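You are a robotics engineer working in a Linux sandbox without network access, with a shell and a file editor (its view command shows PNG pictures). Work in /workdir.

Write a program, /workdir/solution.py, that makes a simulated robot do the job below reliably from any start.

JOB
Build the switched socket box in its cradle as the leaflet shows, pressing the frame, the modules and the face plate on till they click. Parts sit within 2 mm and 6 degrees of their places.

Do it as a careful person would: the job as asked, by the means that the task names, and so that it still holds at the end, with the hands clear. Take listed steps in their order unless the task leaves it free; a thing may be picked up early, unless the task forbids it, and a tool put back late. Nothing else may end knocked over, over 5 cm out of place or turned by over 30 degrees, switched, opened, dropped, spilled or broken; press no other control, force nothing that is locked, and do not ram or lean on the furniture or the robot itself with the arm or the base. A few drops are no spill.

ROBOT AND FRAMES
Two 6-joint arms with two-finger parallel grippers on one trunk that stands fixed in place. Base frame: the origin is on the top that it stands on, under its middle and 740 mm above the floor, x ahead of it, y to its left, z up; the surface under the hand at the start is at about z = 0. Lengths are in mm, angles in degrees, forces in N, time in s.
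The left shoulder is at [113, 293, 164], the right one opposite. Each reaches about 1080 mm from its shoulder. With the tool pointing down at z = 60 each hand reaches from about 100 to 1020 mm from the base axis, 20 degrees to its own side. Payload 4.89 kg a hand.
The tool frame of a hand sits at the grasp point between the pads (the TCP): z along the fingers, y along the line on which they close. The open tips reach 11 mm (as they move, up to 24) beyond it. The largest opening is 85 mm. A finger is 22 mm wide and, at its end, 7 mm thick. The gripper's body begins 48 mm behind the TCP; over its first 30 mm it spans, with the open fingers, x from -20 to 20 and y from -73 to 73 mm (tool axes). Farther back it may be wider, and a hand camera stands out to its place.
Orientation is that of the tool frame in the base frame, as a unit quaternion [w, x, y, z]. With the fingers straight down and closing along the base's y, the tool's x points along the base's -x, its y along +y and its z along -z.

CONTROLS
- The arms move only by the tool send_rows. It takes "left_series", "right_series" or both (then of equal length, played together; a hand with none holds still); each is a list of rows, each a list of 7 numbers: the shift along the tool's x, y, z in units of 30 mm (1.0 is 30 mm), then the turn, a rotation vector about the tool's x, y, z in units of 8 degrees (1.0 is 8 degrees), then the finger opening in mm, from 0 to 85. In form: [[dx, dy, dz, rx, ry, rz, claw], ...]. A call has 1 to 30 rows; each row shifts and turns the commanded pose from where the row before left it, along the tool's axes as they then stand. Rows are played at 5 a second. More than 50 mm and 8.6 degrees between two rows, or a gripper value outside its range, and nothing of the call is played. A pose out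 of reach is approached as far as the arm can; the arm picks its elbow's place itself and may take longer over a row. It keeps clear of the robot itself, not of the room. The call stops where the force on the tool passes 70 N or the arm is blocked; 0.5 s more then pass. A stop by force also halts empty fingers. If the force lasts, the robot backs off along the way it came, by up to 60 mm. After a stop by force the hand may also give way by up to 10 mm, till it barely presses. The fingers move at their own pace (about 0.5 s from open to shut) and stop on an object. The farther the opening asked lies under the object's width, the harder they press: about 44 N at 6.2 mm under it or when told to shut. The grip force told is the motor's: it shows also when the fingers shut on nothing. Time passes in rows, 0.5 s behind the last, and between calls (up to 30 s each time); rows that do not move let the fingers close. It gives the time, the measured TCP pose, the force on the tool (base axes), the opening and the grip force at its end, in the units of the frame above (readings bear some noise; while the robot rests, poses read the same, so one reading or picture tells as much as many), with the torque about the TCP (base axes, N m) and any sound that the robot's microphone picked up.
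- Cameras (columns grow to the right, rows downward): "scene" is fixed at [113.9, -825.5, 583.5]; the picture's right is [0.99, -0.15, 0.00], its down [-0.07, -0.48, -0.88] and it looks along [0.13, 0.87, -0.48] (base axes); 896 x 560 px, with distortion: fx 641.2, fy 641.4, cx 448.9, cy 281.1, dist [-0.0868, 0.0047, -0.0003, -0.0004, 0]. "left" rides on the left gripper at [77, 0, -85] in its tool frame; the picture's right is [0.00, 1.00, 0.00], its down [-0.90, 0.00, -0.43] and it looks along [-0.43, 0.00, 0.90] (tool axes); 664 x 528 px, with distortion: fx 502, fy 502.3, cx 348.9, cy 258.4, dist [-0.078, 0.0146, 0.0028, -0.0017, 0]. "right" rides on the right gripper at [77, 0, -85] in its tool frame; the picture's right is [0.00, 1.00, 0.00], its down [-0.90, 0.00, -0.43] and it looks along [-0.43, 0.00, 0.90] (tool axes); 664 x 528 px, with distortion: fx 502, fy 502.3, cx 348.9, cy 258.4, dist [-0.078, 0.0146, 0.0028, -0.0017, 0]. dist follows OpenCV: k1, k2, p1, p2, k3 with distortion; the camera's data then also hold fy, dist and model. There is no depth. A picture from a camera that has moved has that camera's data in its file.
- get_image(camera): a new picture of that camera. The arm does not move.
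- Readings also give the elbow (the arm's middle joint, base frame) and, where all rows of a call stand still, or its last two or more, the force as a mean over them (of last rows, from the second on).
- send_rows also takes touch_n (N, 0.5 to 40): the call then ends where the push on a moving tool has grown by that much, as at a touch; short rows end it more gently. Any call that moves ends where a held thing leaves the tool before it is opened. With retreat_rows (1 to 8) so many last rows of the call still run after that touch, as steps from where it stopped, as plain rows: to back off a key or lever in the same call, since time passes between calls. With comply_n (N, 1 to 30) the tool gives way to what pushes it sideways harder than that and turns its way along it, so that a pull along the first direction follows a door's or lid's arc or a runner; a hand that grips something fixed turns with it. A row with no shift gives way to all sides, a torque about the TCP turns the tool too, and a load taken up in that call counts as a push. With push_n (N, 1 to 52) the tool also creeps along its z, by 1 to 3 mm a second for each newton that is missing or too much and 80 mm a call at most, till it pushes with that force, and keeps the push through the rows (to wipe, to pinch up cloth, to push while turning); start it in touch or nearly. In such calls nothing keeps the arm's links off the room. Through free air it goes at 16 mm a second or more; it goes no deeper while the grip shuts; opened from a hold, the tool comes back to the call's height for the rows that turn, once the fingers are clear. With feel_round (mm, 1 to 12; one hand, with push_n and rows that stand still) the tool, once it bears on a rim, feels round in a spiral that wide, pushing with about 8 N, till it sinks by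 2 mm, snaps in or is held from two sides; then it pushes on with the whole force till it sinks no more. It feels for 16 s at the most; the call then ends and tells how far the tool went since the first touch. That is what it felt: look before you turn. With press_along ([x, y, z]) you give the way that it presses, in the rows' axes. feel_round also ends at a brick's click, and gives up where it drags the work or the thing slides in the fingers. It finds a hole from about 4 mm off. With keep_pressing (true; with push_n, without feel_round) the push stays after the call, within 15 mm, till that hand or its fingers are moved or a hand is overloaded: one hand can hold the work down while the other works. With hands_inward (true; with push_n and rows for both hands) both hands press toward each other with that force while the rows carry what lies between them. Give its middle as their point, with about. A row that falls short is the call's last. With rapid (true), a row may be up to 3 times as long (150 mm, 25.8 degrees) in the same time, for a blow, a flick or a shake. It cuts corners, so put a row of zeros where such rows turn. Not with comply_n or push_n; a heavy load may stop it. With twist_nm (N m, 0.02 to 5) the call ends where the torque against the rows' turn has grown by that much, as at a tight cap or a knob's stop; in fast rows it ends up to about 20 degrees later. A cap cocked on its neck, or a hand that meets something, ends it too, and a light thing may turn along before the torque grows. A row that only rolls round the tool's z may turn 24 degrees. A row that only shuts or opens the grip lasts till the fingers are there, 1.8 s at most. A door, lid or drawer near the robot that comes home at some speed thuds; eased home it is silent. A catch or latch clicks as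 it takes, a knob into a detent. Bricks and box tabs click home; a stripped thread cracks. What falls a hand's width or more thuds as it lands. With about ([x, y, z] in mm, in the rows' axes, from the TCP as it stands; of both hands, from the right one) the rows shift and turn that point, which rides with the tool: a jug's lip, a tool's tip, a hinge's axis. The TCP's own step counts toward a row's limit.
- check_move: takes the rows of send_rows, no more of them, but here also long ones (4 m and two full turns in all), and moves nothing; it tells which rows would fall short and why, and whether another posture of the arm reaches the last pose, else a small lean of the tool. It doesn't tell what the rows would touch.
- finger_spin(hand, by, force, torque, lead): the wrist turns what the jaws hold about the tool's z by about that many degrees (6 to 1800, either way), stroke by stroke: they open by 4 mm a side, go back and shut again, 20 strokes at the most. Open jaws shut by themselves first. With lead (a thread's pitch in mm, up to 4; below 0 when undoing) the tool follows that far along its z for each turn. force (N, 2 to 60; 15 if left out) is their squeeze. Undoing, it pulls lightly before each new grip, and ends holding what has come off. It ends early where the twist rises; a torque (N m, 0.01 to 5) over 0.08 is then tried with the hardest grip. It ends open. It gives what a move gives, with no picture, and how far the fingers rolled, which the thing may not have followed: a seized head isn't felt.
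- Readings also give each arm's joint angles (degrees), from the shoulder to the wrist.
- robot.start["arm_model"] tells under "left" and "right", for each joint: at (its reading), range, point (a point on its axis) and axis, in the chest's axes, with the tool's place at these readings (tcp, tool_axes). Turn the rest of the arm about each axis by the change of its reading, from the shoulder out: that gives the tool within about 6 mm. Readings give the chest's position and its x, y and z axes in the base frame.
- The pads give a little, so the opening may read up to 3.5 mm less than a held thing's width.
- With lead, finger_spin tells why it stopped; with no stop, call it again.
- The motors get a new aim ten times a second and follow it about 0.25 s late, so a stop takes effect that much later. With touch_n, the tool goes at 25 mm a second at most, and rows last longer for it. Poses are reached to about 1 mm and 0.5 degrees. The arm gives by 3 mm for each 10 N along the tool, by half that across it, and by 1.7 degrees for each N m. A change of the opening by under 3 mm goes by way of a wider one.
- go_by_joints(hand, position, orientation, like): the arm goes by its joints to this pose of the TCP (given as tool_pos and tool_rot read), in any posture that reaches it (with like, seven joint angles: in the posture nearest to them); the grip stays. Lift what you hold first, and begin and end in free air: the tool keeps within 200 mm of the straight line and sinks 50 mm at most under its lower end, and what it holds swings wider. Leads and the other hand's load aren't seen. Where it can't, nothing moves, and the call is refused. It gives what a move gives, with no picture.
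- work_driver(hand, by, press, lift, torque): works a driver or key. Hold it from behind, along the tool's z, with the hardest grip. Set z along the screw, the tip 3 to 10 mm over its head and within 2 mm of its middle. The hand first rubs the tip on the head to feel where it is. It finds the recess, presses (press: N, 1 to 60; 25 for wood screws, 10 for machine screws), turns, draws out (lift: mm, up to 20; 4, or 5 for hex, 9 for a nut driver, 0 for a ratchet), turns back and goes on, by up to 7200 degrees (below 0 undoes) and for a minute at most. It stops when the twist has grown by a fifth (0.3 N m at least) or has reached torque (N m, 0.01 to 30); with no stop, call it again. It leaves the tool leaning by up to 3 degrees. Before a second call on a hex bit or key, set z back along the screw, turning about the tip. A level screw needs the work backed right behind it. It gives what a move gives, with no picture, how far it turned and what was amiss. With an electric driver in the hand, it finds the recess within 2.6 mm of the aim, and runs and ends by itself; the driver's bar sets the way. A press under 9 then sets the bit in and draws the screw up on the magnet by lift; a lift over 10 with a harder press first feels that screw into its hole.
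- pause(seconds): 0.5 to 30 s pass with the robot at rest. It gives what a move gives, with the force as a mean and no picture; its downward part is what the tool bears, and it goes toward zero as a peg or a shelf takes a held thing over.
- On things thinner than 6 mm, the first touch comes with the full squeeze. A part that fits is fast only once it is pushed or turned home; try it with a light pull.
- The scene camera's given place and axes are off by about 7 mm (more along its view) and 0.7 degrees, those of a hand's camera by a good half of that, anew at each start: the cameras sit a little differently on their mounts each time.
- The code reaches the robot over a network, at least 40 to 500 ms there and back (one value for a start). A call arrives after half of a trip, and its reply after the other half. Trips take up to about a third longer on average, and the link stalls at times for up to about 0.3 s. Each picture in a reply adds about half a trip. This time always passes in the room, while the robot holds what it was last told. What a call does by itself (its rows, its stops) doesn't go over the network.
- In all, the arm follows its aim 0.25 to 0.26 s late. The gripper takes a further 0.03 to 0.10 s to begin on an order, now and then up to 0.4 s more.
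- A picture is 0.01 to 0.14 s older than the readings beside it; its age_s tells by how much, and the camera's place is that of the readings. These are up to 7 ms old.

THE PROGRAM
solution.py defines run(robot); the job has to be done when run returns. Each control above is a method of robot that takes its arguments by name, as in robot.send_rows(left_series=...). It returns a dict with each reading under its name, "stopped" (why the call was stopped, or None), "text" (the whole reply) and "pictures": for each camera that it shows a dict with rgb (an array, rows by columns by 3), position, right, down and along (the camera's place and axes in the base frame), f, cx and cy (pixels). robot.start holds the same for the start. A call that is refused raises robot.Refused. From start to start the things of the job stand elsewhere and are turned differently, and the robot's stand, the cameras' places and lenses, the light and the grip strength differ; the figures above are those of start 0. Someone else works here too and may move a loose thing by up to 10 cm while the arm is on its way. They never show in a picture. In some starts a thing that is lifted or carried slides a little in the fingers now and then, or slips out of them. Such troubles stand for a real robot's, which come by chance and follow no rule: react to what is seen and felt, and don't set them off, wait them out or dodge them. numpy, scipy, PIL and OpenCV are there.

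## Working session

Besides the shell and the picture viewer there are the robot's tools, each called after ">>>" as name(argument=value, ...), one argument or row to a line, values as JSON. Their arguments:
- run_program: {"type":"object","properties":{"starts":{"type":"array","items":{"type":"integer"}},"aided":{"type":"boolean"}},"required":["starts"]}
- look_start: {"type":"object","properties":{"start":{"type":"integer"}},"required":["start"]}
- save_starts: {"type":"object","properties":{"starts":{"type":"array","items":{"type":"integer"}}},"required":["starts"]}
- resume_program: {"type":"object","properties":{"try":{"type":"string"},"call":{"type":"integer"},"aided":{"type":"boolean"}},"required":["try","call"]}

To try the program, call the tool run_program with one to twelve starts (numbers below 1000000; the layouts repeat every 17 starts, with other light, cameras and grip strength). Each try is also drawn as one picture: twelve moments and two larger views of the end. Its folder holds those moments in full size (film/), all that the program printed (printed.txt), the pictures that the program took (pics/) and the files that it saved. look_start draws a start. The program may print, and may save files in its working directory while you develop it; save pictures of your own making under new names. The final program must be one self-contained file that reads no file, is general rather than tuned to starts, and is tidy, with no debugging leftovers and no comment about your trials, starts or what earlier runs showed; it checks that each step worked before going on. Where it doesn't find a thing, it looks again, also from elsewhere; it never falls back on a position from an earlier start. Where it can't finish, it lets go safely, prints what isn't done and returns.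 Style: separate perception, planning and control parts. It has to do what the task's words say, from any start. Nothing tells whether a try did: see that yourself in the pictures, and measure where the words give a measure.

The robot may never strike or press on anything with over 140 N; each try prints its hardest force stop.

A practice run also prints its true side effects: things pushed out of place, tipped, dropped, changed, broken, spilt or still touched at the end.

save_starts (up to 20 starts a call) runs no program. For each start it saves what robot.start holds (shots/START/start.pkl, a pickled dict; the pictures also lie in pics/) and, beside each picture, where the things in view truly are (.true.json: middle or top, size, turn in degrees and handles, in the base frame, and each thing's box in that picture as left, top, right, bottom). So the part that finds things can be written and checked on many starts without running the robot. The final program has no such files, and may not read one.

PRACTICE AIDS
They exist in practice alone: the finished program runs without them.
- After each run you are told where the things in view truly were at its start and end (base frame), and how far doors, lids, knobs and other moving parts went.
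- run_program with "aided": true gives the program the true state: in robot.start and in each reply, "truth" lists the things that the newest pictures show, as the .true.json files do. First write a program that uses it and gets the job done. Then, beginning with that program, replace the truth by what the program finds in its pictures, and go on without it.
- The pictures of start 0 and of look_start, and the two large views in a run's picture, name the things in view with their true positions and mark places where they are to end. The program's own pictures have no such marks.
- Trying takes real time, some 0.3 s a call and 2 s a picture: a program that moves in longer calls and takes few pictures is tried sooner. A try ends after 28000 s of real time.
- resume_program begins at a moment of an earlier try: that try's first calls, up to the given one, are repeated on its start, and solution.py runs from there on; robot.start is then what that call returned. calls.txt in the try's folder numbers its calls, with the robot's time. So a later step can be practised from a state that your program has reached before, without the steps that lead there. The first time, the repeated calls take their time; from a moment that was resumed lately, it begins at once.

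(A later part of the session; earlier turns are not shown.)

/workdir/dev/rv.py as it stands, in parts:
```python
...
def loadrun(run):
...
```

>>> run_program(
  starts=[102,103,104,105,106,107,108,111,112,113,117,118],
  aided=true,
)

```text
start 102: the program ran to its end; ended at 584 s after 399 calls; force stops 0; side effects: none; picture: runs/013_start102/film.png
truly, at the start (base frame, mm): black cord entry middle [322.0, 173.0, 18.0], turned -129.0 degrees; black cord entry middle [453.0, 136.0, 9.0], turned -30.0 degrees; grey mounting frame middle [355.0, 265.0, 23.0], turned -90.0 degrees; outlet module middle [141.0, 143.0, 14.0], turned -153.0 degrees; red switch module middle [359.0, -88.0, 24.0], turned -9.0 degrees; red switch module middle [187.0, 182.0, 10.0], turned -56.0 degrees; outlet module middle [424.0, -44.0, 23.0], turned 52.0 degrees; face plate middle [313.0, -287.0, 8.0], turned 7.0 degrees; socket leaflet middle [600.0, 70.0, 133.0], turned -86.0 degrees; red connector middle [540.0, 530.0, 7.0], turned -179.0 degrees; red lead plug middle [543.0, 570.0, 8.0], turned -178.0 degrees; yellow connector middle [520.0, 605.0, 7.0], turned 172.0 degrees; yellow lead plug middle [523.0, 645.0, 8.0], turned 180.0 degrees; red lead middle [387.0, 551.0, 3.0]; socket work board middle [330.0, 75.0, 10.0], turned -90.0 degrees; socket back shell middle [285.0, 75.0, 27.0], turned -90.0 degrees
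truly, at the end (base frame, mm): black cord entry middle [257.0, 104.0, 30.0], turned -90.0 degrees; black cord entry middle [257.0, 48.0, 30.0], turned -90.0 degrees; outlet module middle [286.0, 109.0, 42.0], turned -90.0 degrees; red switch module middle [286.0, 87.0, 43.0], turned 90.0 degrees; red switch module middle [286.0, 65.0, 43.0], turned 90.0 degrees; outlet module middle [286.0, 43.0, 42.0], turned 90.0 degrees; face plate middle [286.0, 76.0, 47.0], turned 90.0 degrees; socket back shell middle [286.0, 76.0, 27.0], turned -90.0 degrees; socket work board middle [330.0, 75.0, 10.0], turned -90.0 degrees; blue lead middle [387.0, -400.0, 3.0]
Setback: the hand was stopped on its way.
Setback: the frame is not in its place.
Setback: the outlet is no longer in the fingers.
The socket box is built.

start 103: the program ran to its end; ended at 2742 s after 1806 calls; force stops 0; side effects: none; picture: runs/013_start103/film.png
truly, at the start (base frame, mm): green terminal block middle [281.0, 332.0, 8.0], turned -19.0 degrees; black cord entry middle [289.0, -41.0, 18.0], turned -141.0 degrees; grey mounting frame middle [305.0, 215.0, 23.0], turned -90.0 degrees; outlet module middle [379.0, 73.0, 23.0], turned 68.0 degrees; red switch module middle [384.0, -294.0, 15.0], turned 93.0 degrees; red switch module middle [194.0, -322.0, 15.0], turned -151.0 degrees; outlet module middle [368.0, -36.0, 23.0], turned -177.0 degrees; face plate middle [343.0, -173.0, 17.0], turned -68.0 degrees; socket leaflet middle [537.0, -38.0, 133.0], turned -90.0 degrees; blue lead plug middle [493.0, -430.0, 8.0], turned 179.0 degrees; blue connector middle [490.0, -470.0, 7.0], turned 180.0 degrees; green lead plug middle [473.0, -510.0, 8.0], turned 180.0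 degrees; blue lead middle [337.0, -450.0, 3.0]; green connector middle [470.0, -550.0, 7.0], turned 169.0 degrees; red connector middle [490.0, 480.0, 7.0], turned -179.0 degrees; socket work board middle [280.0, 25.0, 10.0], turned -90.0 degrees
truly, at the end (base frame, mm): green terminal block middle [237.0, 24.0, 20.0], turned 90.0 degrees; black cord entry middle [206.0, -4.0, 30.0], turned 90.0 degrees; black cord entry middle [206.0, 52.0, 30.0], turned 90.0 degrees; grey mounting frame middle [235.0, 24.0, 43.0], turned -90.0 degrees; outlet module middle [379.0, 73.0, 23.0], turned 68.0 degrees; red switch module middle [235.0, 35.0, 43.0], turned 90.0 degrees; outlet module middle [368.0, -36.0, 23.0], turned -177.0 degrees; face plate middle [343.0, -173.0, 17.0], turned -68.0 degrees; folded blue t-shirt middle [57.0, -720.0, 31.0], turned -89.0 degrees
Setback: the fingers met something at the terminal block.
Setback: the hand was stopped on its way.
Setback: the switch is not in its place.
Setback: the hand was stopped on its way.
Setback: no switch is to be found.
Setback: no switch is to be found.
Setback: no switch is to be found.
Setback: no switch is to be found.
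Setback: no switch is to be found.
Setback: no switch is to be found.
Setback: no switch is to be found.
Setback: no switch is to be found.
Setback: no switch is to be found.
Not fitted: switch, outlet, outlet, face plate.

start 104: the program ran to its end; ended at 547 s after 372 calls; force stops 0; side effects: none; picture: runs/013_start104/film.png
truly, at the start (base frame, mm): green terminal block middle [365.0, 289.0, 8.0], turned 4.0 degrees; black cord entry middle [368.0, -154.0, 18.0], turned -170.0 degrees; black cord entry middle [189.0, 169.0, 9.0], turned -126.0 degrees; grey mounting frame middle [355.0, 165.0, 23.0], turned -90.0 degrees; red switch module middle [263.0, -399.0, 15.0], turned -63.0 degrees; red switch module middle [195.0, 37.0, 15.0], turned 8.0 degrees; outlet module middle [410.0, -72.0, 23.0], turned 23.0 degrees; face plate middle [355.0, -287.0, 17.0], turned -90.0 degrees; socket leaflet middle [606.0, 36.0, 133.0], turned -86.0 degrees; red connector middle [540.0, 430.0, 7.0], turned -179.0 degrees; red lead plug middle [543.0, 470.0, 8.0], turned -178.0 degrees; socket work board middle [330.0, -25.0, 10.0], turned -90.0 degrees; red lead middle [387.0, 451.0, 3.0]; socket back shell middle [285.0, -25.0, 27.0], turned -90.0 degrees; yellow connector middle [520.0, 505.0, 7.0], turned 172.0 degrees; blue lead plug middle [543.0, -480.0, 8.0], turned 179.0 degrees
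truly, at the end (base frame, mm): grey mounting frame middle [285.0, -25.0, 43.0], turned -90.0 degrees; outlet module middle [286.0, -58.0, 42.0], turned 90.0 degrees; red switch module middle [286.0, -36.0, 43.0], turned -89.0 degrees; red switch module middle [285.0, -14.0, 43.0], turned 90.0 degrees; outlet module middle [285.0, 8.0, 42.0], turned 91.0 degrees; face plate middle [285.0, -25.0, 47.0], turned -89.0 degrees; socket back shell middle [285.0, -25.0, 27.0], turned -90.0 degrees; socket work board middle [330.0, -25.0, 10.0], turned -90.0 degrees; folded blue t-shirt middle [107.0, -770.0, 31.0], turned -89.0 degrees
Setback: the hand was stopped on its way.
The socket box is built.

start 105: the program ran to its end; ended at 780 s after 453 calls; force stops 0; side effects: none; picture: runs/013_start105/film.png
truly, at the start (base frame, mm): green terminal block middle [191.0, -159.0, 8.0], turned 47.0 degrees; black cord entry middle [359.0, -37.0, 18.0], turned -82.0 degrees; black cord entry middle [191.0, 94.0, 9.0], turned -73.0 degrees; grey mounting frame middle [355.0, 115.0, 23.0], turned -90.0 degrees; red switch module middle [423.0, -50.0, 24.0], turned 121.0 degrees; red switch module middle [325.0, -169.0, 24.0], turned -163.0 degrees; outlet module middle [432.0, -161.0, 23.0], turned 48.0 degrees; face plate middle [415.0, -262.0, 17.0], turned 92.0 degrees; socket back shell middle [285.0, -75.0, 27.0], turned -90.0 degrees; socket work board middle [330.0, -75.0, 10.0], turned -90.0 degrees; socket leaflet middle [595.0, -42.0, 133.0], turned -89.0 degrees; blue lead middle [387.0, -550.0, 3.0]; blue lead plug middle [543.0, -530.0, 8.0], turned 179.0 degrees; blue connector middle [540.0, -570.0, 7.0], turned 180.0 degrees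; green lead middle [367.0, -630.0, 3.0]; green lead plug middle [523.0, -610.0, 8.0], turned 180.0 degrees
truly, at the end (base frame, mm): green terminal block middle [286.0, -74.0, 20.0], turned 90.0 degrees; black cord entry middle [297.0, -41.0, 23.0], turned 34.0 degrees; black cord entry middle [255.0, -46.0, 30.0], turned -90.0 degrees; grey mounting frame middle [355.0, 115.0, 23.0], turned -90.0 degrees; outlet module middle [207.0, -320.0, 14.0], turned 5.0 degrees; red switch module middle [423.0, -50.0, 24.0], turned 121.0 degrees; red switch module middle [325.0, -169.0, 24.0], turned -163.0 degrees; outlet module middle [432.0, -161.0, 23.0], turned 48.0 degrees; face plate middle [415.0, -262.0, 17.0], turned 92.0 degrees; socket back shell middle [285.0, -75.0, 27.0], turned -90.0 degrees; socket work board middle [330.0, -75.0, 10.0], turned -90.0 degrees; folded blue t-shirt middle [107.0, -820.0, 31.0], turned -89.0 degrees; folded blue t-shirt middle [110.0, -816.0, 10.0], turned -91.0 degrees; red lead middle [387.0, 401.0, 3.0]
Setback: the hand was stopped on its way.
Setback: the cord entry is not in its place.
Setback: there is no way to take hold of the cord entry.
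Setback: there is no way to take hold of the cord entry.
Setback: there is no way to take hold of the cord entry.
Setback: there is no way to take hold of the cord entry.
Setback: there is no way to take hold of the cord entry.
Setback: there is no way to take hold of the cord entry.
Setback: there is no way to take hold of the cord entry.
Setback: there is no way to take hold of the cord entry.
Setback: there is no way to take hold of the cord entry.
Setback: there is no way to take hold of the cord entry.
Not fitted: cord entry, frame, switch, switch, outlet, outlet, face plate.

start 106: the program ran to its end; ended at 746 s after 498 calls; force stops 0; side effects: none; picture: runs/013_start106/film.png
truly, at the start (base frame, mm): green terminal block middle [131.0, -157.0, 8.0], turned -93.0 degrees; black cord entry middle [308.0, 348.0, 9.0], turned 134.0 degrees; black cord entry middle [187.0, -45.0, 9.0], turned -67.0 degrees; grey mounting frame middle [355.0, 215.0, 23.0], turned -90.0 degrees; outlet module middle [119.0, 90.0, 14.0], turned 27.0 degrees; red switch module middle [468.0, 52.0, 10.0], turned -52.0 degrees; red switch module middle [426.0, 9.0, 24.0], turned 178.0 degrees; outlet module middle [360.0, 55.0, 23.0], turned -74.0 degrees; face plate middle [383.0, -136.0, 17.0], turned 45.0 degrees; socket leaflet middle [605.0, 7.0, 133.0], turned -90.0 degrees; blue lead plug middle [543.0, -430.0, 8.0], turned 179.0 degrees; blue connector middle [540.0, -470.0, 7.0], turned 180.0 degrees; socket work board middle [330.0, 25.0, 10.0], turned -90.0 degrees; blue lead middle [387.0, -450.0, 3.0]; green lead plug middle [523.0, -510.0, 8.0], turned 180.0 degrees; socket back shell middle [285.0, 25.0, 27.0], turned -90.0 degrees
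truly, at the end (base frame, mm): green terminal block middle [297.0, 63.0, 25.0], turned -97.0 degrees; black cord entry middle [266.0, 40.0, 41.0], turned 83.0 degrees; black cord entry middle [272.0, 95.0, 40.0], turned -97.0 degrees; grey mounting frame middle [299.0, 64.0, 48.0], turned -97.0 degrees; outlet module middle [155.0, 15.0, 14.0], turned -80.0 degrees; red switch module middle [298.0, 53.0, 49.0], turned -97.0 degrees; red switch module middle [300.0, 75.0, 49.0], turned -96.0 degrees; outlet module middle [155.0, 75.0, 14.0], turned -80.0 degrees; face plate middle [334.0, -81.0, 17.0], turned 45.0 degrees; socket back shell middle [297.0, 64.0, 33.0], turned -97.0 degrees; socket work board middle [280.0, 81.0, 10.0], turned -90.0 degrees
Setback: something is in the way of the outlet.
Setback: the outlet is not in its place.
Setback: something is in the way of the outlet.
Setback: the outlet is not in its place.
Setback: something is in the way of the outlet.
Setback: the outlet is not in its place.
Setback: something is in the way of the outlet.
Setback: the outlet is not in its place.
Setback: something is in the way of the outlet.
Setback: the outlet is not in its place.
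Not fitted: outlet, outlet, face plate.

start 107: the program ran to its end; ended at 488 s after 316 calls; force stops 0; side effects: none; picture: runs/013_start107/film.png
truly, at the start (base frame, mm): green terminal block middle [344.0, 123.0, 17.0], turned 76.0 degrees; black cord entry middle [393.0, 9.0, 18.0], turned -67.0 degrees; black cord entry middle [164.0, 76.0, 9.0], turned 119.0 degrees; grey mounting frame middle [355.0, 265.0, 23.0], turned -90.0 degrees; outlet module middle [206.0, -114.0, 14.0], turned 45.0 degrees; red switch module middle [332.0, -110.0, 24.0], turned -19.0 degrees; red switch module middle [394.0, 149.0, 24.0], turned -173.0 degrees; outlet module middle [145.0, -73.0, 14.0], turned -11.0 degrees; face plate middle [211.0, -297.0, 8.0], turned -123.0 degrees; socket leaflet middle [602.0, 17.0, 133.0], turned -89.0 degrees; blue lead plug middle [543.0, -380.0, 8.0], turned 179.0 degrees; blue connector middle [540.0, -420.0, 7.0], turned 180.0 degrees; blue lead middle [387.0, -400.0, 3.0]; green lead plug middle [523.0, -460.0, 8.0], turned 180.0 degrees; socket work board middle [330.0, 75.0, 10.0], turned -90.0 degrees; socket back shell middle [285.0, 75.0, 27.0], turned -90.0 degrees
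truly, at the end (base frame, mm): black cord entry middle [257.0, 48.0, 30.0], turned -90.0 degrees; black cord entry middle [257.0, 104.0, 30.0], turned 90.0 degrees; grey mounting frame middle [286.0, 76.0, 43.0], turned -90.0 degrees; outlet module middle [286.0, 109.0, 42.0], turned 90.0 degrees; red switch module middle [286.0, 65.0, 43.0], turned -90.0 degrees; red switch module middle [286.0, 87.0, 43.0], turned -90.0 degrees; outlet module middle [286.0, 43.0, 42.0], turned -91.0 degrees; face plate middle [286.0, 76.0, 47.0], turned -90.0 degrees; socket back shell middle [286.0, 76.0, 27.0], turned -90.0 degrees; socket work board middle [330.0, 75.0, 10.0], turned -90.0 degrees; socket leaflet middle [602.0, 17.0, 133.0], turned -89.0 degrees
The socket box is built.

start 108: the program ran to its end; ended at 493 s after 346 calls; force stops 0; side effects: none; picture: runs/013_start108/film.png
truly, at the start (base frame, mm): green terminal block middle [412.0, 64.0, 17.0], turned -35.0 degrees; black cord entry middle [389.0, -225.0, 18.0], turned 46.0 degrees; black cord entry middle [337.0, -205.0, 18.0], turned 179.0 degrees; grey mounting frame middle [355.0, 65.0, 23.0], turned -90.0 degrees; outlet module middle [278.0, 22.0, 23.0], turned 17.0 degrees; red switch module middle [144.0, -339.0, 15.0], turned -144.0 degrees; red switch module middle [466.0, -234.0, 10.0], turned 159.0 degrees; outlet module middle [202.0, -307.0, 14.0], turned -87.0 degrees; face plate middle [380.0, -419.0, 15.0], turned 73.0 degrees; socket leaflet middle [593.0, -59.0, 133.0], turned -92.0 degrees; blue lead plug middle [543.0, -580.0, 8.0], turned 179.0 degrees; blue connector middle [540.0, -620.0, 7.0], turned 180.0 degrees; blue lead middle [387.0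, -600.0, 3.0]; socket work board middle [330.0, -125.0, 10.0], turned -90.0 degrees; green lead plug middle [523.0, -660.0, 8.0], turned 180.0 degrees; red connector middle [540.0, 330.0, 7.0], turned -179.0 degrees
truly, at the end (base frame, mm): green terminal block middle [287.0, -125.0, 20.0], turned -90.0 degrees; black cord entry middle [256.0, -97.0, 30.0], turned 90.0 degrees; black cord entry middle [256.0, -153.0, 30.0], turned 90.0 degrees; grey mounting frame middle [285.0, -125.0, 43.0], turned -90.0 degrees; outlet module middle [278.0, 22.0, 23.0], turned 17.0 degrees; red switch module middle [144.0, -339.0, 15.0], turned -144.0 degrees; red switch module middle [466.0, -234.0, 10.0], turned 159.0 degrees; outlet module middle [202.0, -307.0, 14.0], turned -87.0 degrees; face plate middle [380.0, -419.0, 15.0], turned 73.0 degrees; socket back shell middle [285.0, -125.0, 27.0], turned -90.0 degrees; socket work board middle [330.0, -125.0, 10.0], turned -90.0 degrees; socket leaflet middle [593.0, -59.0, 133.0], turned -92.0 degrees; blue lead middle [387.0, -600.0, 3.0]
Setback: the cord entry does not go into its place.
Setback: the cord entry is not in its place.
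Setback: there is no way to take hold of the switch.
Setback: there is no way to take hold of the switch.
Setback: there is no way to take hold of the switch.
Setback: there is no way to take hold of the switch.
Setback: there is no way to take hold of the switch.
Setback: there is no way to take hold of the switch.
Setback: there is no way to take hold of the switch.
Setback: there is no way to take hold of the switch.
Setback: there is no way to take hold of the switch.
Setback: there is no way to take hold of the switch.
Not fitted: switch, switch, outlet, outlet, face plate.

start 111: the program ran to its end; ended at 694 s after 435 calls; force stops 0; side effects: none; picture: runs/013_start111/film.png
truly, at the start (base frame, mm): green terminal block middle [202.0, -134.0, 8.0], turned 159.0 degrees; black cord entry middle [407.0, 49.0, 18.0], turned 15.0 degrees; black cord entry middle [332.0, 287.0, 9.0], turned 133.0 degrees; grey mounting frame middle [355.0, 165.0, 23.0], turned -90.0 degrees; outlet module middle [192.0, 185.0, 10.0], turned 136.0 degrees; red switch module middle [345.0, -341.0, 15.0], turned -175.0 degrees; red switch module middle [240.0, -338.0, 15.0], turned -31.0 degrees; outlet module middle [189.0, -274.0, 14.0], turned 161.0 degrees; face plate middle [400.0, -241.0, 17.0], turned -152.0 degrees; socket leaflet middle [605.0, 37.0, 133.0], turned -88.0 degrees; blue lead plug middle [543.0, -480.0, 8.0], turned 179.0 degrees; blue connector middle [540.0, -520.0, 7.0], turned 180.0 degrees; green lead plug middle [523.0, -560.0, 8.0], turned 180.0 degrees; green connector middle [520.0, -600.0, 7.0], turned 169.0 degrees; black lead plug middle [583.0, -665.0, 8.0], turned 180.0 degrees; socket work board middle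 [330.0, -25.0, 10.0], turned -90.0 degrees
truly, at the end (base frame, mm): black cord entry middle [257.0, 2.0, 30.0], turned 90.0 degrees; black cord entry middle [256.0, -54.0, 30.0], turned 90.0 degrees; grey mounting frame middle [286.0, -25.0, 43.0], turned -90.0 degrees; outlet module middle [286.0, -58.0, 42.0], turned -90.0 degrees; red switch module middle [286.0, -14.0, 43.0], turned -90.0 degrees; red switch module middle [286.0, -36.0, 43.0], turned 90.0 degrees; outlet module middle [286.0, 8.0, 42.0], turned -90.0 degrees; face plate middle [286.0, -25.0, 47.0], turned -90.0 degrees; socket back shell middle [286.0, -25.0, 27.0], turned -90.0 degrees; socket work board middle [330.0, -25.0, 10.0], turned -90.0 degrees; folded blue t-shirt middle [107.0, -770.0, 31.0], turned -89.0 degrees; folded blue t-shirt middle [110.0, -766.0, 10.0], turned -91.0 degrees
Setback: the hand was stopped on its way.
Setback: the switch is not in its place.
The socket box is built.

start 112: the program ran to its end; ended at 916 s after 580 calls; force stops 0; side effects: none; picture: runs/013_start112/film.png
truly, at the start (base frame, mm): green terminal block middle [354.0, 94.0, 7.0], turned -110.0 degrees; black cord entry middle [21.0, -112.0, 9.0], turned 152.0 degrees; black cord entry middle [122.0, 305.0, 9.0], turned -123.0 degrees; grey mounting frame middle [255.0, 165.0, 23.0], turned -90.0 degrees; outlet module middle [1.0, -220.0, 14.0], turned 94.0 degrees; red switch module middle [131.0, 94.0, 24.0], turned -161.0 degrees; red switch module middle [296.0, 19.0, 24.0], turned 170.0 degrees; outlet module middle [327.0, -162.0, 23.0], turned 89.0 degrees; face plate middle [299.0, -243.0, 17.0], turned 28.0 degrees; socket leaflet middle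 [511.0, -18.0, 133.0], turned -91.0 degrees; blue lead plug middle [443.0, -480.0, 8.0], turned 179.0 degrees; red connector middle [440.0, 430.0, 7.0], turned -179.0 degrees; blue connector middle [440.0, -520.0, 7.0], turned 180.0 degrees; red lead plug middle [443.0, 470.0, 8.0], turned -178.0 degrees; green lead plug middle [423.0, -560.0, 8.0], turned 180.0 degrees; socket work board middle [230.0, -25.0, 10.0], turned -90.0 degrees
truly, at the end (base frame, mm): black cord entry middle [157.0, 3.0, 30.0], turned 90.0 degrees; black cord entry middle [157.0, -53.0, 30.0], turned 90.0 degrees; grey mounting frame middle [186.0, -25.0, 43.0], turned -90.0 degrees; outlet module middle [185.0, 8.0, 42.0], turned 90.0 degrees; red switch module middle [186.0, -36.0, 43.0], turned -90.0 degrees; red switch module middle [186.0, -14.0, 43.0], turned -90.0 degrees; outlet module middle [186.0, -58.0, 42.0], turned 90.0 degrees; face plate middle [186.0, -25.0, 47.0], turned 90.0 degrees; socket back shell middle [186.0, -25.0, 27.0], turned -90.0 degrees; socket work board middle [230.0, -25.0, 10.0], turned -90.0 degrees; socket leaflet middle [518.0, -16.0, 133.0], turned -92.0 degrees
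Setback: the hand was stopped on its way.
Setback: the hand was stopped on its way.
Setback: the cord entry is not in its place.
Setback: the hand was stopped on its way.
Setback: the fingers met something at the cord entry.
Setback: the hand was stopped on its way.
Setback: the cord entry is not in its place.
Setback: the hand was stopped on its way.
Setback: the switch is not in its place.
Setback: the outlet no longer lies where it was seen.
The socket box is built.

start 113: the program ran to its end; ended at 877 s after 542 calls; force stops 0; side effects: none; picture: runs/013_start113/film.png
truly, at the start (base frame, mm): green terminal block middle [394.0, 13.0, 13.0], turned -130.0 degrees; black cord entry middle [143.0, 53.0, 9.0], turned -144.0 degrees; black cord entry middle [320.0, 20.0, 18.0], turned 109.0 degrees; grey mounting frame middle [305.0, 215.0, 23.0], turned -90.0 degrees; outlet module middle [139.0, -86.0, 10.0], turned -14.0 degrees; red switch module middle [373.0, 79.0, 24.0], turned -103.0 degrees; red switch module middle [270.0, -275.0, 15.0], turned 91.0 degrees; outlet module middle [300.0, 91.0, 23.0], turned -14.0 degrees; face plate middle [337.0, -131.0, 17.0], turned 78.0 degrees; socket leaflet middle [552.0, -41.0, 133.0], turned -86.0 degrees; blue lead plug middle [493.0, -430.0, 8.0], turned 179.0 degrees; blue connector middle [490.0, -470.0, 7.0], turned 180.0 degrees; green lead plug middle [473.0, -510.0, 8.0], turned 180.0 degrees; green connector middle [470.0, -550.0, 7.0], turned 169.0 degrees; black lead plug middle [533.0, -615.0, 8.0], turned 180.0 degrees; black connector middle [530.0, -655.0, 7.0], turned 169.0 degrees
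truly, at the end (base frame, mm): black cord entry middle [198.0, -20.0, 30.0], turned 91.0 degrees; black cord entry middle [197.0, 36.0, 30.0], turned 90.0 degrees; grey mounting frame middle [226.0, 8.0, 43.0], turned -89.0 degrees; outlet module middle [105.0, -16.0, 10.0], turned -40.0 degrees; red switch module middle [225.0, 19.0, 43.0], turned -90.0 degrees; red switch module middle [226.0, -3.0, 43.0], turned -90.0 degrees; outlet module middle [225.0, 41.0, 42.0], turned 89.0 degrees; face plate middle [330.0, -146.0, 17.0], turned 78.0 degrees; socket back shell middle [226.0, 8.0, 27.0], turned -89.0 degrees; socket work board middle [271.0, 9.0, 10.0], turned -89.0 degrees
Setback: the cord entry does not go into its place.
Setback: the cord entry is not in its place.
Setback: the outlet no longer lies where it was seen.
Setback: the outlet no longer lies where it was seen.
Setback: the outlet no longer lies where it was seen.
Setback: the outlet no longer lies where it was seen.
Setback: the outlet no longer lies where it was seen.
Setback: the outlet no longer lies where it was seen.
Setback: the outlet no longer lies where it was seen.
Setback: the outlet no longer lies where it was seen.
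Setback: the outlet no longer lies where it was seen.
Setback: the outlet no longer lies where it was seen.
Not fitted: outlet, face plate.

start 117: the program ran to its end; ended at 587 s after 371 calls; force stops 0; side effects: none; picture: runs/013_start117/film.png
truly, at the start (base frame, mm): green terminal block middle [247.0, 226.0, 17.0], turned -179.0 degrees; black cord entry middle [99.0, 132.0, 9.0], turned 87.0 degrees; black cord entry middle [376.0, 164.0, 18.0], turned -28.0 degrees; grey mounting frame middle [305.0, 215.0, 23.0], turned -90.0 degrees; outlet module middle [400.0, 41.0, 18.0], turned -104.0 degrees; red switch module middle [75.0, -127.0, 15.0], turned 47.0 degrees; red switch module middle [311.0, 55.0, 24.0], turned 95.0 degrees; face plate middle [374.0, -63.0, 17.0], turned -112.0 degrees; socket leaflet middle [564.0, 143.0, 133.0], turned -89.0 degrees; red connector middle [490.0, 480.0, 7.0], turned -179.0 degrees; red lead plug middle [493.0, 520.0, 8.0], turned -178.0 degrees; yellow connector middle [470.0, 555.0, 7.0], turned 172.0 degrees; socket work board middle [280.0, 25.0, 10.0], turned -90.0 degrees; red lead middle [337.0, 501.0, 3.0]; yellow lead plug middle [473.0, 595.0, 8.0], turned 180.0 degrees; socket back shell middle [235.0, 25.0, 27.0], turned -90.0 degrees
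truly, at the end (base frame, mm): black cord entry middle [206.0, -2.0, 30.0], turned 90.0 degrees; black cord entry middle [207.0, 54.0, 30.0], turned 90.0 degrees; grey mounting frame middle [235.0, 26.0, 43.0], turned -90.0 degrees; outlet module middle [236.0, -7.0, 42.0], turned 89.0 degrees; red switch module middle [236.0, 15.0, 43.0], turned -90.0 degrees; red switch module middle [236.0, 37.0, 43.0], turned 90.0 degrees; outlet module middle [236.0, 59.0, 42.0], turned -90.0 degrees; face plate middle [235.0, 26.0, 47.0], turned -90.0 degrees; socket back shell middle [235.0, 26.0, 27.0], turned -90.0 degrees; socket work board middle [280.0, 25.0, 10.0], turned -90.0 degrees; folded blue t-shirt middle [57.0, -720.0, 31.0], turned -89.0 degrees; socket leaflet middle [564.0, 143.0, 133.0], turned -89.0 degrees
The socket box is built.

start 118: the program ran to its end; ended at 497 s after 376 calls; force stops 0; side effects: none; picture: runs/013_start118/film.png
truly, at the start (base frame, mm): green terminal block middle [137.0, -214.0, 8.0], turned -160.0 degrees; black cord entry middle [282.0, 154.0, 18.0], turned 158.0 degrees; black cord entry middle [139.0, -130.0, 9.0], turned -4.0 degrees; grey mounting frame middle [305.0, 65.0, 23.0], turned -90.0 degrees; outlet module middle [372.0, -220.0, 23.0], turned -65.0 degrees; red switch module middle [329.0, -46.0, 24.0], turned -26.0 degrees; red switch module middle [339.0, -141.0, 24.0], turned -112.0 degrees; outlet module middle [404.0, -142.0, 14.0], turned -151.0 degrees; face plate middle [346.0, -408.0, 16.0], turned -59.0 degrees; socket leaflet middle [564.0, -126.0, 133.0], turned -91.0 degrees; socket work board middle [280.0, -125.0, 10.0], turned -90.0 degrees; blue lead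 plug middle [493.0, -580.0, 8.0], turned 179.0 degrees; socket back shell middle [235.0, -125.0, 27.0], turned -90.0 degrees; blue connector middle [490.0, -620.0, 7.0], turned 180.0 degrees; blue lead middle [337.0, -600.0, 3.0]; green lead plug middle [473.0, -660.0, 8.0], turned 180.0 degrees
truly, at the end (base frame, mm): black cord entry middle [206.0, -153.0, 30.0], turned 90.0 degrees; black cord entry middle [206.0, -97.0, 30.0], turned 91.0 degrees; grey mounting frame middle [235.0, -125.0, 43.0], turned -90.0 degrees; outlet module middle [235.0, -92.0, 42.0], turned -90.0 degrees; red switch module middle [234.0, -114.0, 43.0], turned 91.0 degrees; red switch module middle [235.0, -136.0, 43.0], turned -89.0 degrees; outlet module middle [235.0, -158.0, 42.0], turned 90.0 degrees; face plate middle [235.0, -125.0, 47.0], turned 90.0 degrees; folded blue t-shirt middle [57.0, -870.0, 31.0], turned -89.0 degrees; socket back shell middle [235.0, -125.0, 27.0], turned -90.0 degrees; folded blue t-shirt middle [60.0, -866.0, 10.0], turned -91.0 degrees; socket work board middle [280.0, -125.0, 10.0], turned -90.0 degrees; red lead middle [337.0, 351.0, 3.0]
The socket box is built.
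```

```bash
cd /workdir; cat > dev/L <<'E'
#!/bin/bash
# L run from to  (call numbers)
awk -v a=${2:-0} -v b=${3:-99999} '$1>=a && $1<=b' /workdir/runs/*$1/log.txt | sed 's/the force on the tool changed by as much as was asked; the *c*//; s/stopped in row/row/; s/ hand):/)/; s/  */ /g; s/terminal block/term/g; s/cord entry/entry/g; s/z\[-*0. -*0. -*1.\] //g; s/TRUE err/T/' | cut -c1-${W:-175}
E
chmod +x dev/L; for r in 102 103 104 105 106 107 108 111 112 113 117 118; do echo -n "$r "; tail -1 runs/013_start$r/log.txt; done; dev/L 013_start106 255 345
```

```text
102  399   584  END cpu 124 real 1084
103 1806  2742  END cpu 459 real 4087
104  372   547  END cpu 91 real 983
105  453   780  END cpu 298 real 1452
106  498   746  END cpu 129 real 1310
107  316   488  END cpu 102 real 907
108  346   493  END cpu 154 real 972
111  435   694  END cpu 120 real 1181
112  580   916  END cpu 190 real 1580
113  542   877  END cpu 218 real 1521
117  371   587  END cpu 98 real 1040
118  376   497  END cpu 93 real 971
 256 399 part V256 True <switch [155. 15. 15.] t0 c0.87 e0.91 s1.0> h119.8 T[0.2 0.5 0.2] yaw-60 tilt0
 261 406 hold V261 q0.85/0.85 in tool [ 2.2 0. 27.8] pitch0.1 h-60.0 T[0. 0.3 0.9] yaw-60 tilt0
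 261 406 picked True right 40.0
 261 406 insert 5
 264 410 hold V264 q0.80/0.86 in tool [ 2.2 0. 27.8] pitch0.1 h-89.9 T[-0. 0.1 0.4] yaw-90 tilt1
 266 412 hold V266 q0.81/0.82 in tool [ 2.2 0. 27.8] pitch0.2 h-89.9 T[-0.1 0.1 0.5] yaw-90 tilt1
 266 412 shell V266 q0.66 P[284.8 25.2 9.3] h-89.8
 268 415 lined (0.0, 0.0) [-0.6 -0.3 21.4 -0.2 0.1 0.4]
 269 417 ! row 6 (right) [] [285.1, 12.4, 85.2] [-0.2, -0.7, 0.6] 40.0
 271 418 hold V271 q0.78/0.79 in tool [ 2.2 0. 27.8] pitch0.2 h-89.9 T[0.4 0.4 0.4] yaw-90 tilt1
 271 418 shell V271 q0.72 P[284.7 25.9 9.3] h-89.7
 271 418 lined (0.0, 0.0) [ 0.5 -0.4 22. -0.2 0. -0.2]
 272 422 ! row 10 (right) [] [284.4, 12.1, 76.3] [0.1, -0.4, 0.0] 40.0
 273 425 ! row 10 (right) ['heard: snap'] [284.4, 12.6, 71.2] [0.4, -1.0, 0.8] 40.0
 273 425 let_go 8.0
 274 426 inserted True
 274 426 fetch 6
 274 426 inspect <outlet [119. 90. 14.] t0 c0.92 e0.95 s1.0>
 281 439 examined [V277 V281] <outlet [119. 90. 14.] t0 c0.74 e0.87 s1.0 I>h27.6 T[ 0.2 -0.2 -0.2] yaw27 tilt0
 281 439 pick <outlet [119. 90. 14.] t0 c0.74 e0.87 s1.0 I> G(w40 g54 [-2. -0. 43.])
 284 444 part V284 True <outlet [119. 90. 14.] t0 c0.71 e0.87 s1.0> h27.6 T[ 0.4 -0.2 -0.1] yaw27 tilt0
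 288 450 hold V288 q0.97/0.97 in tool [ 2.9 0. 29.1] pitch0.5 h27.4 T[0.1 0.4 0.1] yaw27 tilt0
 288 450 picked True right 40.0
 288 450 insert 6
 291 455 hold V291 q0.75/0.78 in tool [ 2.9 0. 29.1] pitch0.5 h-89.9 T[0.3 0.2 0.3] yaw-90 tilt1
 292 457 ! row 2 (right) [] [284.5, 62.5, 110.1] [-0.4, -0.7, 1.3] 40.0
 294 458 hold V294 q0.76/0.79 in tool [ 2.9 0. 29. ] pitch0.6 h-89.9 T[0.2 0.2 0.1] yaw-90 tilt1
 294 458 shell V294 q0.10 P[284.7 25.9 9.3] h-89.7
 295 460 ! row 3 (right) [] [284.4, 62.7, 110.0] [0.1, -1.4, 0.4] 40.0
 297 462 hold V297 q0.76/0.78 in tool [ 2.9 0. 29. ] pitch0.6 h-89.9 T[ 0.5 -0. -0.2] yaw-90 tilt1
 297 462 shell V297 q0.10 P[284.7 25.9 9.3] h-89.7
 298 464 ! row 3 (right) [] [284.9, 62.4, 109.9] [-0.4, -0.4, 1.5] 40.0
 300 465 hold V300 q0.75/0.78 in tool [ 2.9 0. 29. ] pitch0.6 h-89.9 T[-0.1 -0. 0.1] yaw-90 tilt1
 300 465 shell V300 q0.11 P[284.7 25.9 9.3] h-89.7
 301 467 ! row 3 (right) [] [284.8, 62.4, 110.0] [-0.7, -0.6, 0.6] 40.0
 301 467 SETBACK Setback('something is in the way of the outlet')
 302 468 lay_down P[ 0. 0. -0.2] h0.0
 305 472 hold V305 q0.80/0.80 in tool [ 2.9 0. 29. ] pitch0.7 h-80.2 T[ 0.2 -0.4 0.6] yaw-80 tilt1
 307 475 ! row 4 (right) [] [153.9, 50.5, 42.9] [-0.2, 1.0, 1.0] 40.0
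 307 475 let_go 16.0
 309 478 secure 6
 315 484 shell V315 q0.11 P[284.7 25.9 9.3] h-89.7
 315 484 state 6 [V312 V315] ASTRAY <outlet [284. 59. 43.] t1 c-0.19 e0.16 s0.8> <outlet [290. 57. 49.] t10 c-0.09 e0.62 s0.9> [-0. -0.4 0.8 -0.8 -1.1 -1.1]
 315 484 SETBACK Setback('the outlet is not in its place')
 315 484 fetch 6
 315 484 inspect <outlet [154. 47. 14.] t0 c0.60 e0.84 s1.0>
 321 494 examined [V318 V321] <outlet [155. 47. 14.] t0 c0.81 e0.75 s1.0 I>h100.2 T[-0.4 0.1 -0.2] yaw-80 tilt0
 321 494 pick <outlet [155. 47. 14.] t0 c0.81 e0.75 s1.0 I> G(w40 g54 [ 2. -0. 43.])
 324 499 part V324 True <outlet [155. 47. 14.] t0 c0.89 e0.86 s1.0> h100.4 T[-0.3 -0.3 0. ] yaw-80 tilt0
 328 505 hold V328 q0.81/0.83 in tool [ 2.1 0. 28.5] pitch0.3 h-80.3 T[0.2 0.1 0.7] yaw-80 tilt0
 328 505 picked True right 40.2
 328 505 insert 6
 331 509 hold V331 q0.73/0.73 in tool [ 2.1 0. 28.5] pitch0.4 h-89.5 T[-0.4 0.1 0.3] yaw-90 tilt1
 332 511 ! row 2 (right) [] [284.9, 61.7, 109.9] [0.2, 0.5, -0.2] 40.2
 334 512 hold V334 q0.72/0.73 in tool [ 2.1 0. 28.5] pitch0.4 h-89.5 T[0.5 0.2 1.4] yaw-90 tilt1
 334 512 shell V334 q0.12 P[284.7 25.9 9.3] h-89.7
 335 514 ! row 3 (right) [] [284.7, 61.7, 109.7] [-0.4, 0.3, 0.8] 40.2
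 337 515 hold V337 q0.74/0.74 in tool [ 2.1 0. 28.5] pitch0.4 h-90.0 T[0.4 0.1 1.4] yaw-90 tilt1
 337 515 shell V337 q0.12 P[284.7 25.9 9.3] h-89.7
 338 518 ! row 3 (right) [] [284.6, 61.5, 109.7] [-1.4, 0.3, 0.7] 40.2
 340 519 hold V340 q0.73/0.73 in tool [ 2.1 0. 28.5] pitch0.4 h-90.0 T[-0.5 -0.9 1.3] yaw-90 tilt1
 340 519 shell V340 q0.12 P[284.7 25.9 9.3] h-89.7
 341 521 ! row 3 (right) [] [284.6, 61.9, 109.8] [0.2, -0.1, 0.3] 40.2
 341 521 SETBACK Setback('something is in the way of the outlet')
 342 522 lay_down P[ 0. 0. -0.2] h0.0
 345 525 hold V345 q0.90/0.90 in tool [ 2.1 0. 28.5] pitch0.5 h-100.0 T[-0.7 0.2 0.3] yaw-100 tilt1
```

```bash
cd /workdir/dev; python3 rv.py 013_start106 271 277 281 291 312 315; python3 - <<'E'
from rv import *
R=loadrun('013_start106')
for n in R:
    if 200<n<320: print(n,[(t['name'][7:12],t['centre'],t['tilt']) for t in R[n]['truth'] if t['name'] in('socket work board','socket back shell')])
E
```

```text
201 [('back ', [285.0, 25.0, 27.0], 0), ('work ', [330.0, 25.0, 10.0], 0)]
203 [('back ', [285.0, 25.0, 27.0], 0), ('work ', [330.0, 25.0, 10.0], 0)]
210 [('work ', [330.0, 25.0, 10.0], 0), ('back ', [285.0, 25.0, 27.0], 0)]
213 [('work ', [330.0, 25.0, 10.0], 0), ('back ', [285.0, 25.0, 27.0], 0)]
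216 [('work ', [330.0, 25.0, 10.0], 0), ('back ', [285.0, 25.0, 27.0], 0)]
221 [('work ', [330.0, 25.0, 10.0], 0), ('back ', [285.0, 25.0, 27.0], 0)]
225 [('back ', [285.0, 25.0, 27.0], 0), ('work ', [330.0, 25.0, 10.0], 0)]
231 [('back ', [285.0, 25.0, 27.0], 0), ('work ', [330.0, 25.0, 10.0], 0)]
234 [('back ', [285.0, 25.0, 27.0], 0), ('work ', [330.0, 25.0, 10.0], 0)]
237 [('back ', [285.0, 25.0, 27.0], 0), ('work ', [330.0, 25.0, 10.0], 0)]
241 [('back ', [285.0, 25.0, 27.0], 0), ('work ', [330.0, 25.0, 10.0], 0)]
244 [('back ', [285.0, 25.0, 27.0], 0), ('work ', [330.0, 25.0, 10.0], 0)]
250 [('back ', [285.0, 25.0, 27.0], 0), ('work ', [330.0, 25.0, 10.0], 0)]
253 [('back ', [285.0, 25.0, 27.0], 0), ('work ', [330.0, 25.0, 10.0], 0)]
256 [('back ', [285.0, 25.0, 27.0], 0), ('work ', [330.0, 25.0, 10.0], 0)]
261 [('back ', [285.0, 25.0, 27.0], 0), ('work ', [330.0, 25.0, 10.0], 0)]
264 [('back ', [285.0, 25.0, 27.0], 0), ('work ', [330.0, 25.0, 10.0], 0)]
266 [('back ', [285.0, 25.0, 27.0], 0), ('work ', [330.0, 25.0, 10.0], 0)]
271 [('back ', [285.0, 26.0, 27.0], 0), ('work ', [330.0, 25.0, 10.0], 0)]
277 [('back ', [237.0, 80.0, 32.0], 9), ('work ', [279.0, 81.0, 10.0], 0)]
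281 [('back ', [237.0, 80.0, 32.0], 9), ('work ', [279.0, 81.0, 10.0], 0)]
284 [('back ', [237.0, 80.0, 32.0], 9), ('work ', [279.0, 81.0, 10.0], 0)]
288 [('back ', [237.0, 80.0, 32.0], 9), ('work ', [279.0, 81.0, 10.0], 0)]
291 [('back ', [290.0, 67.0, 34.0], 10), ('work ', [279.0, 81.0, 10.0], 0)]
294 [('back ', [290.0, 67.0, 34.0], 10), ('work ', [279.0, 81.0, 10.0], 0)]
297 [('back ', [290.0, 67.0, 34.0], 10), ('work ', [279.0, 81.0, 10.0], 0)]
300 [('back ', [290.0, 67.0, 34.0], 10), ('work ', [279.0, 81.0, 10.0], 0)]
305 [('work ', [279.0, 81.0, 10.0], 0), ('back ', [290.0, 67.0, 34.0], 9)]
312 [('back ', [290.0, 67.0, 34.0], 9), ('work ', [279.0, 81.0, 10.0], 0)]
315 [('back ', [290.0, 67.0, 34.0], 9), ('work ', [279.0, 81.0, 10.0], 0)]
318 [('back ', [290.0, 67.0, 34.0], 9), ('work ', [279.0, 81.0, 10.0], 0)]
```

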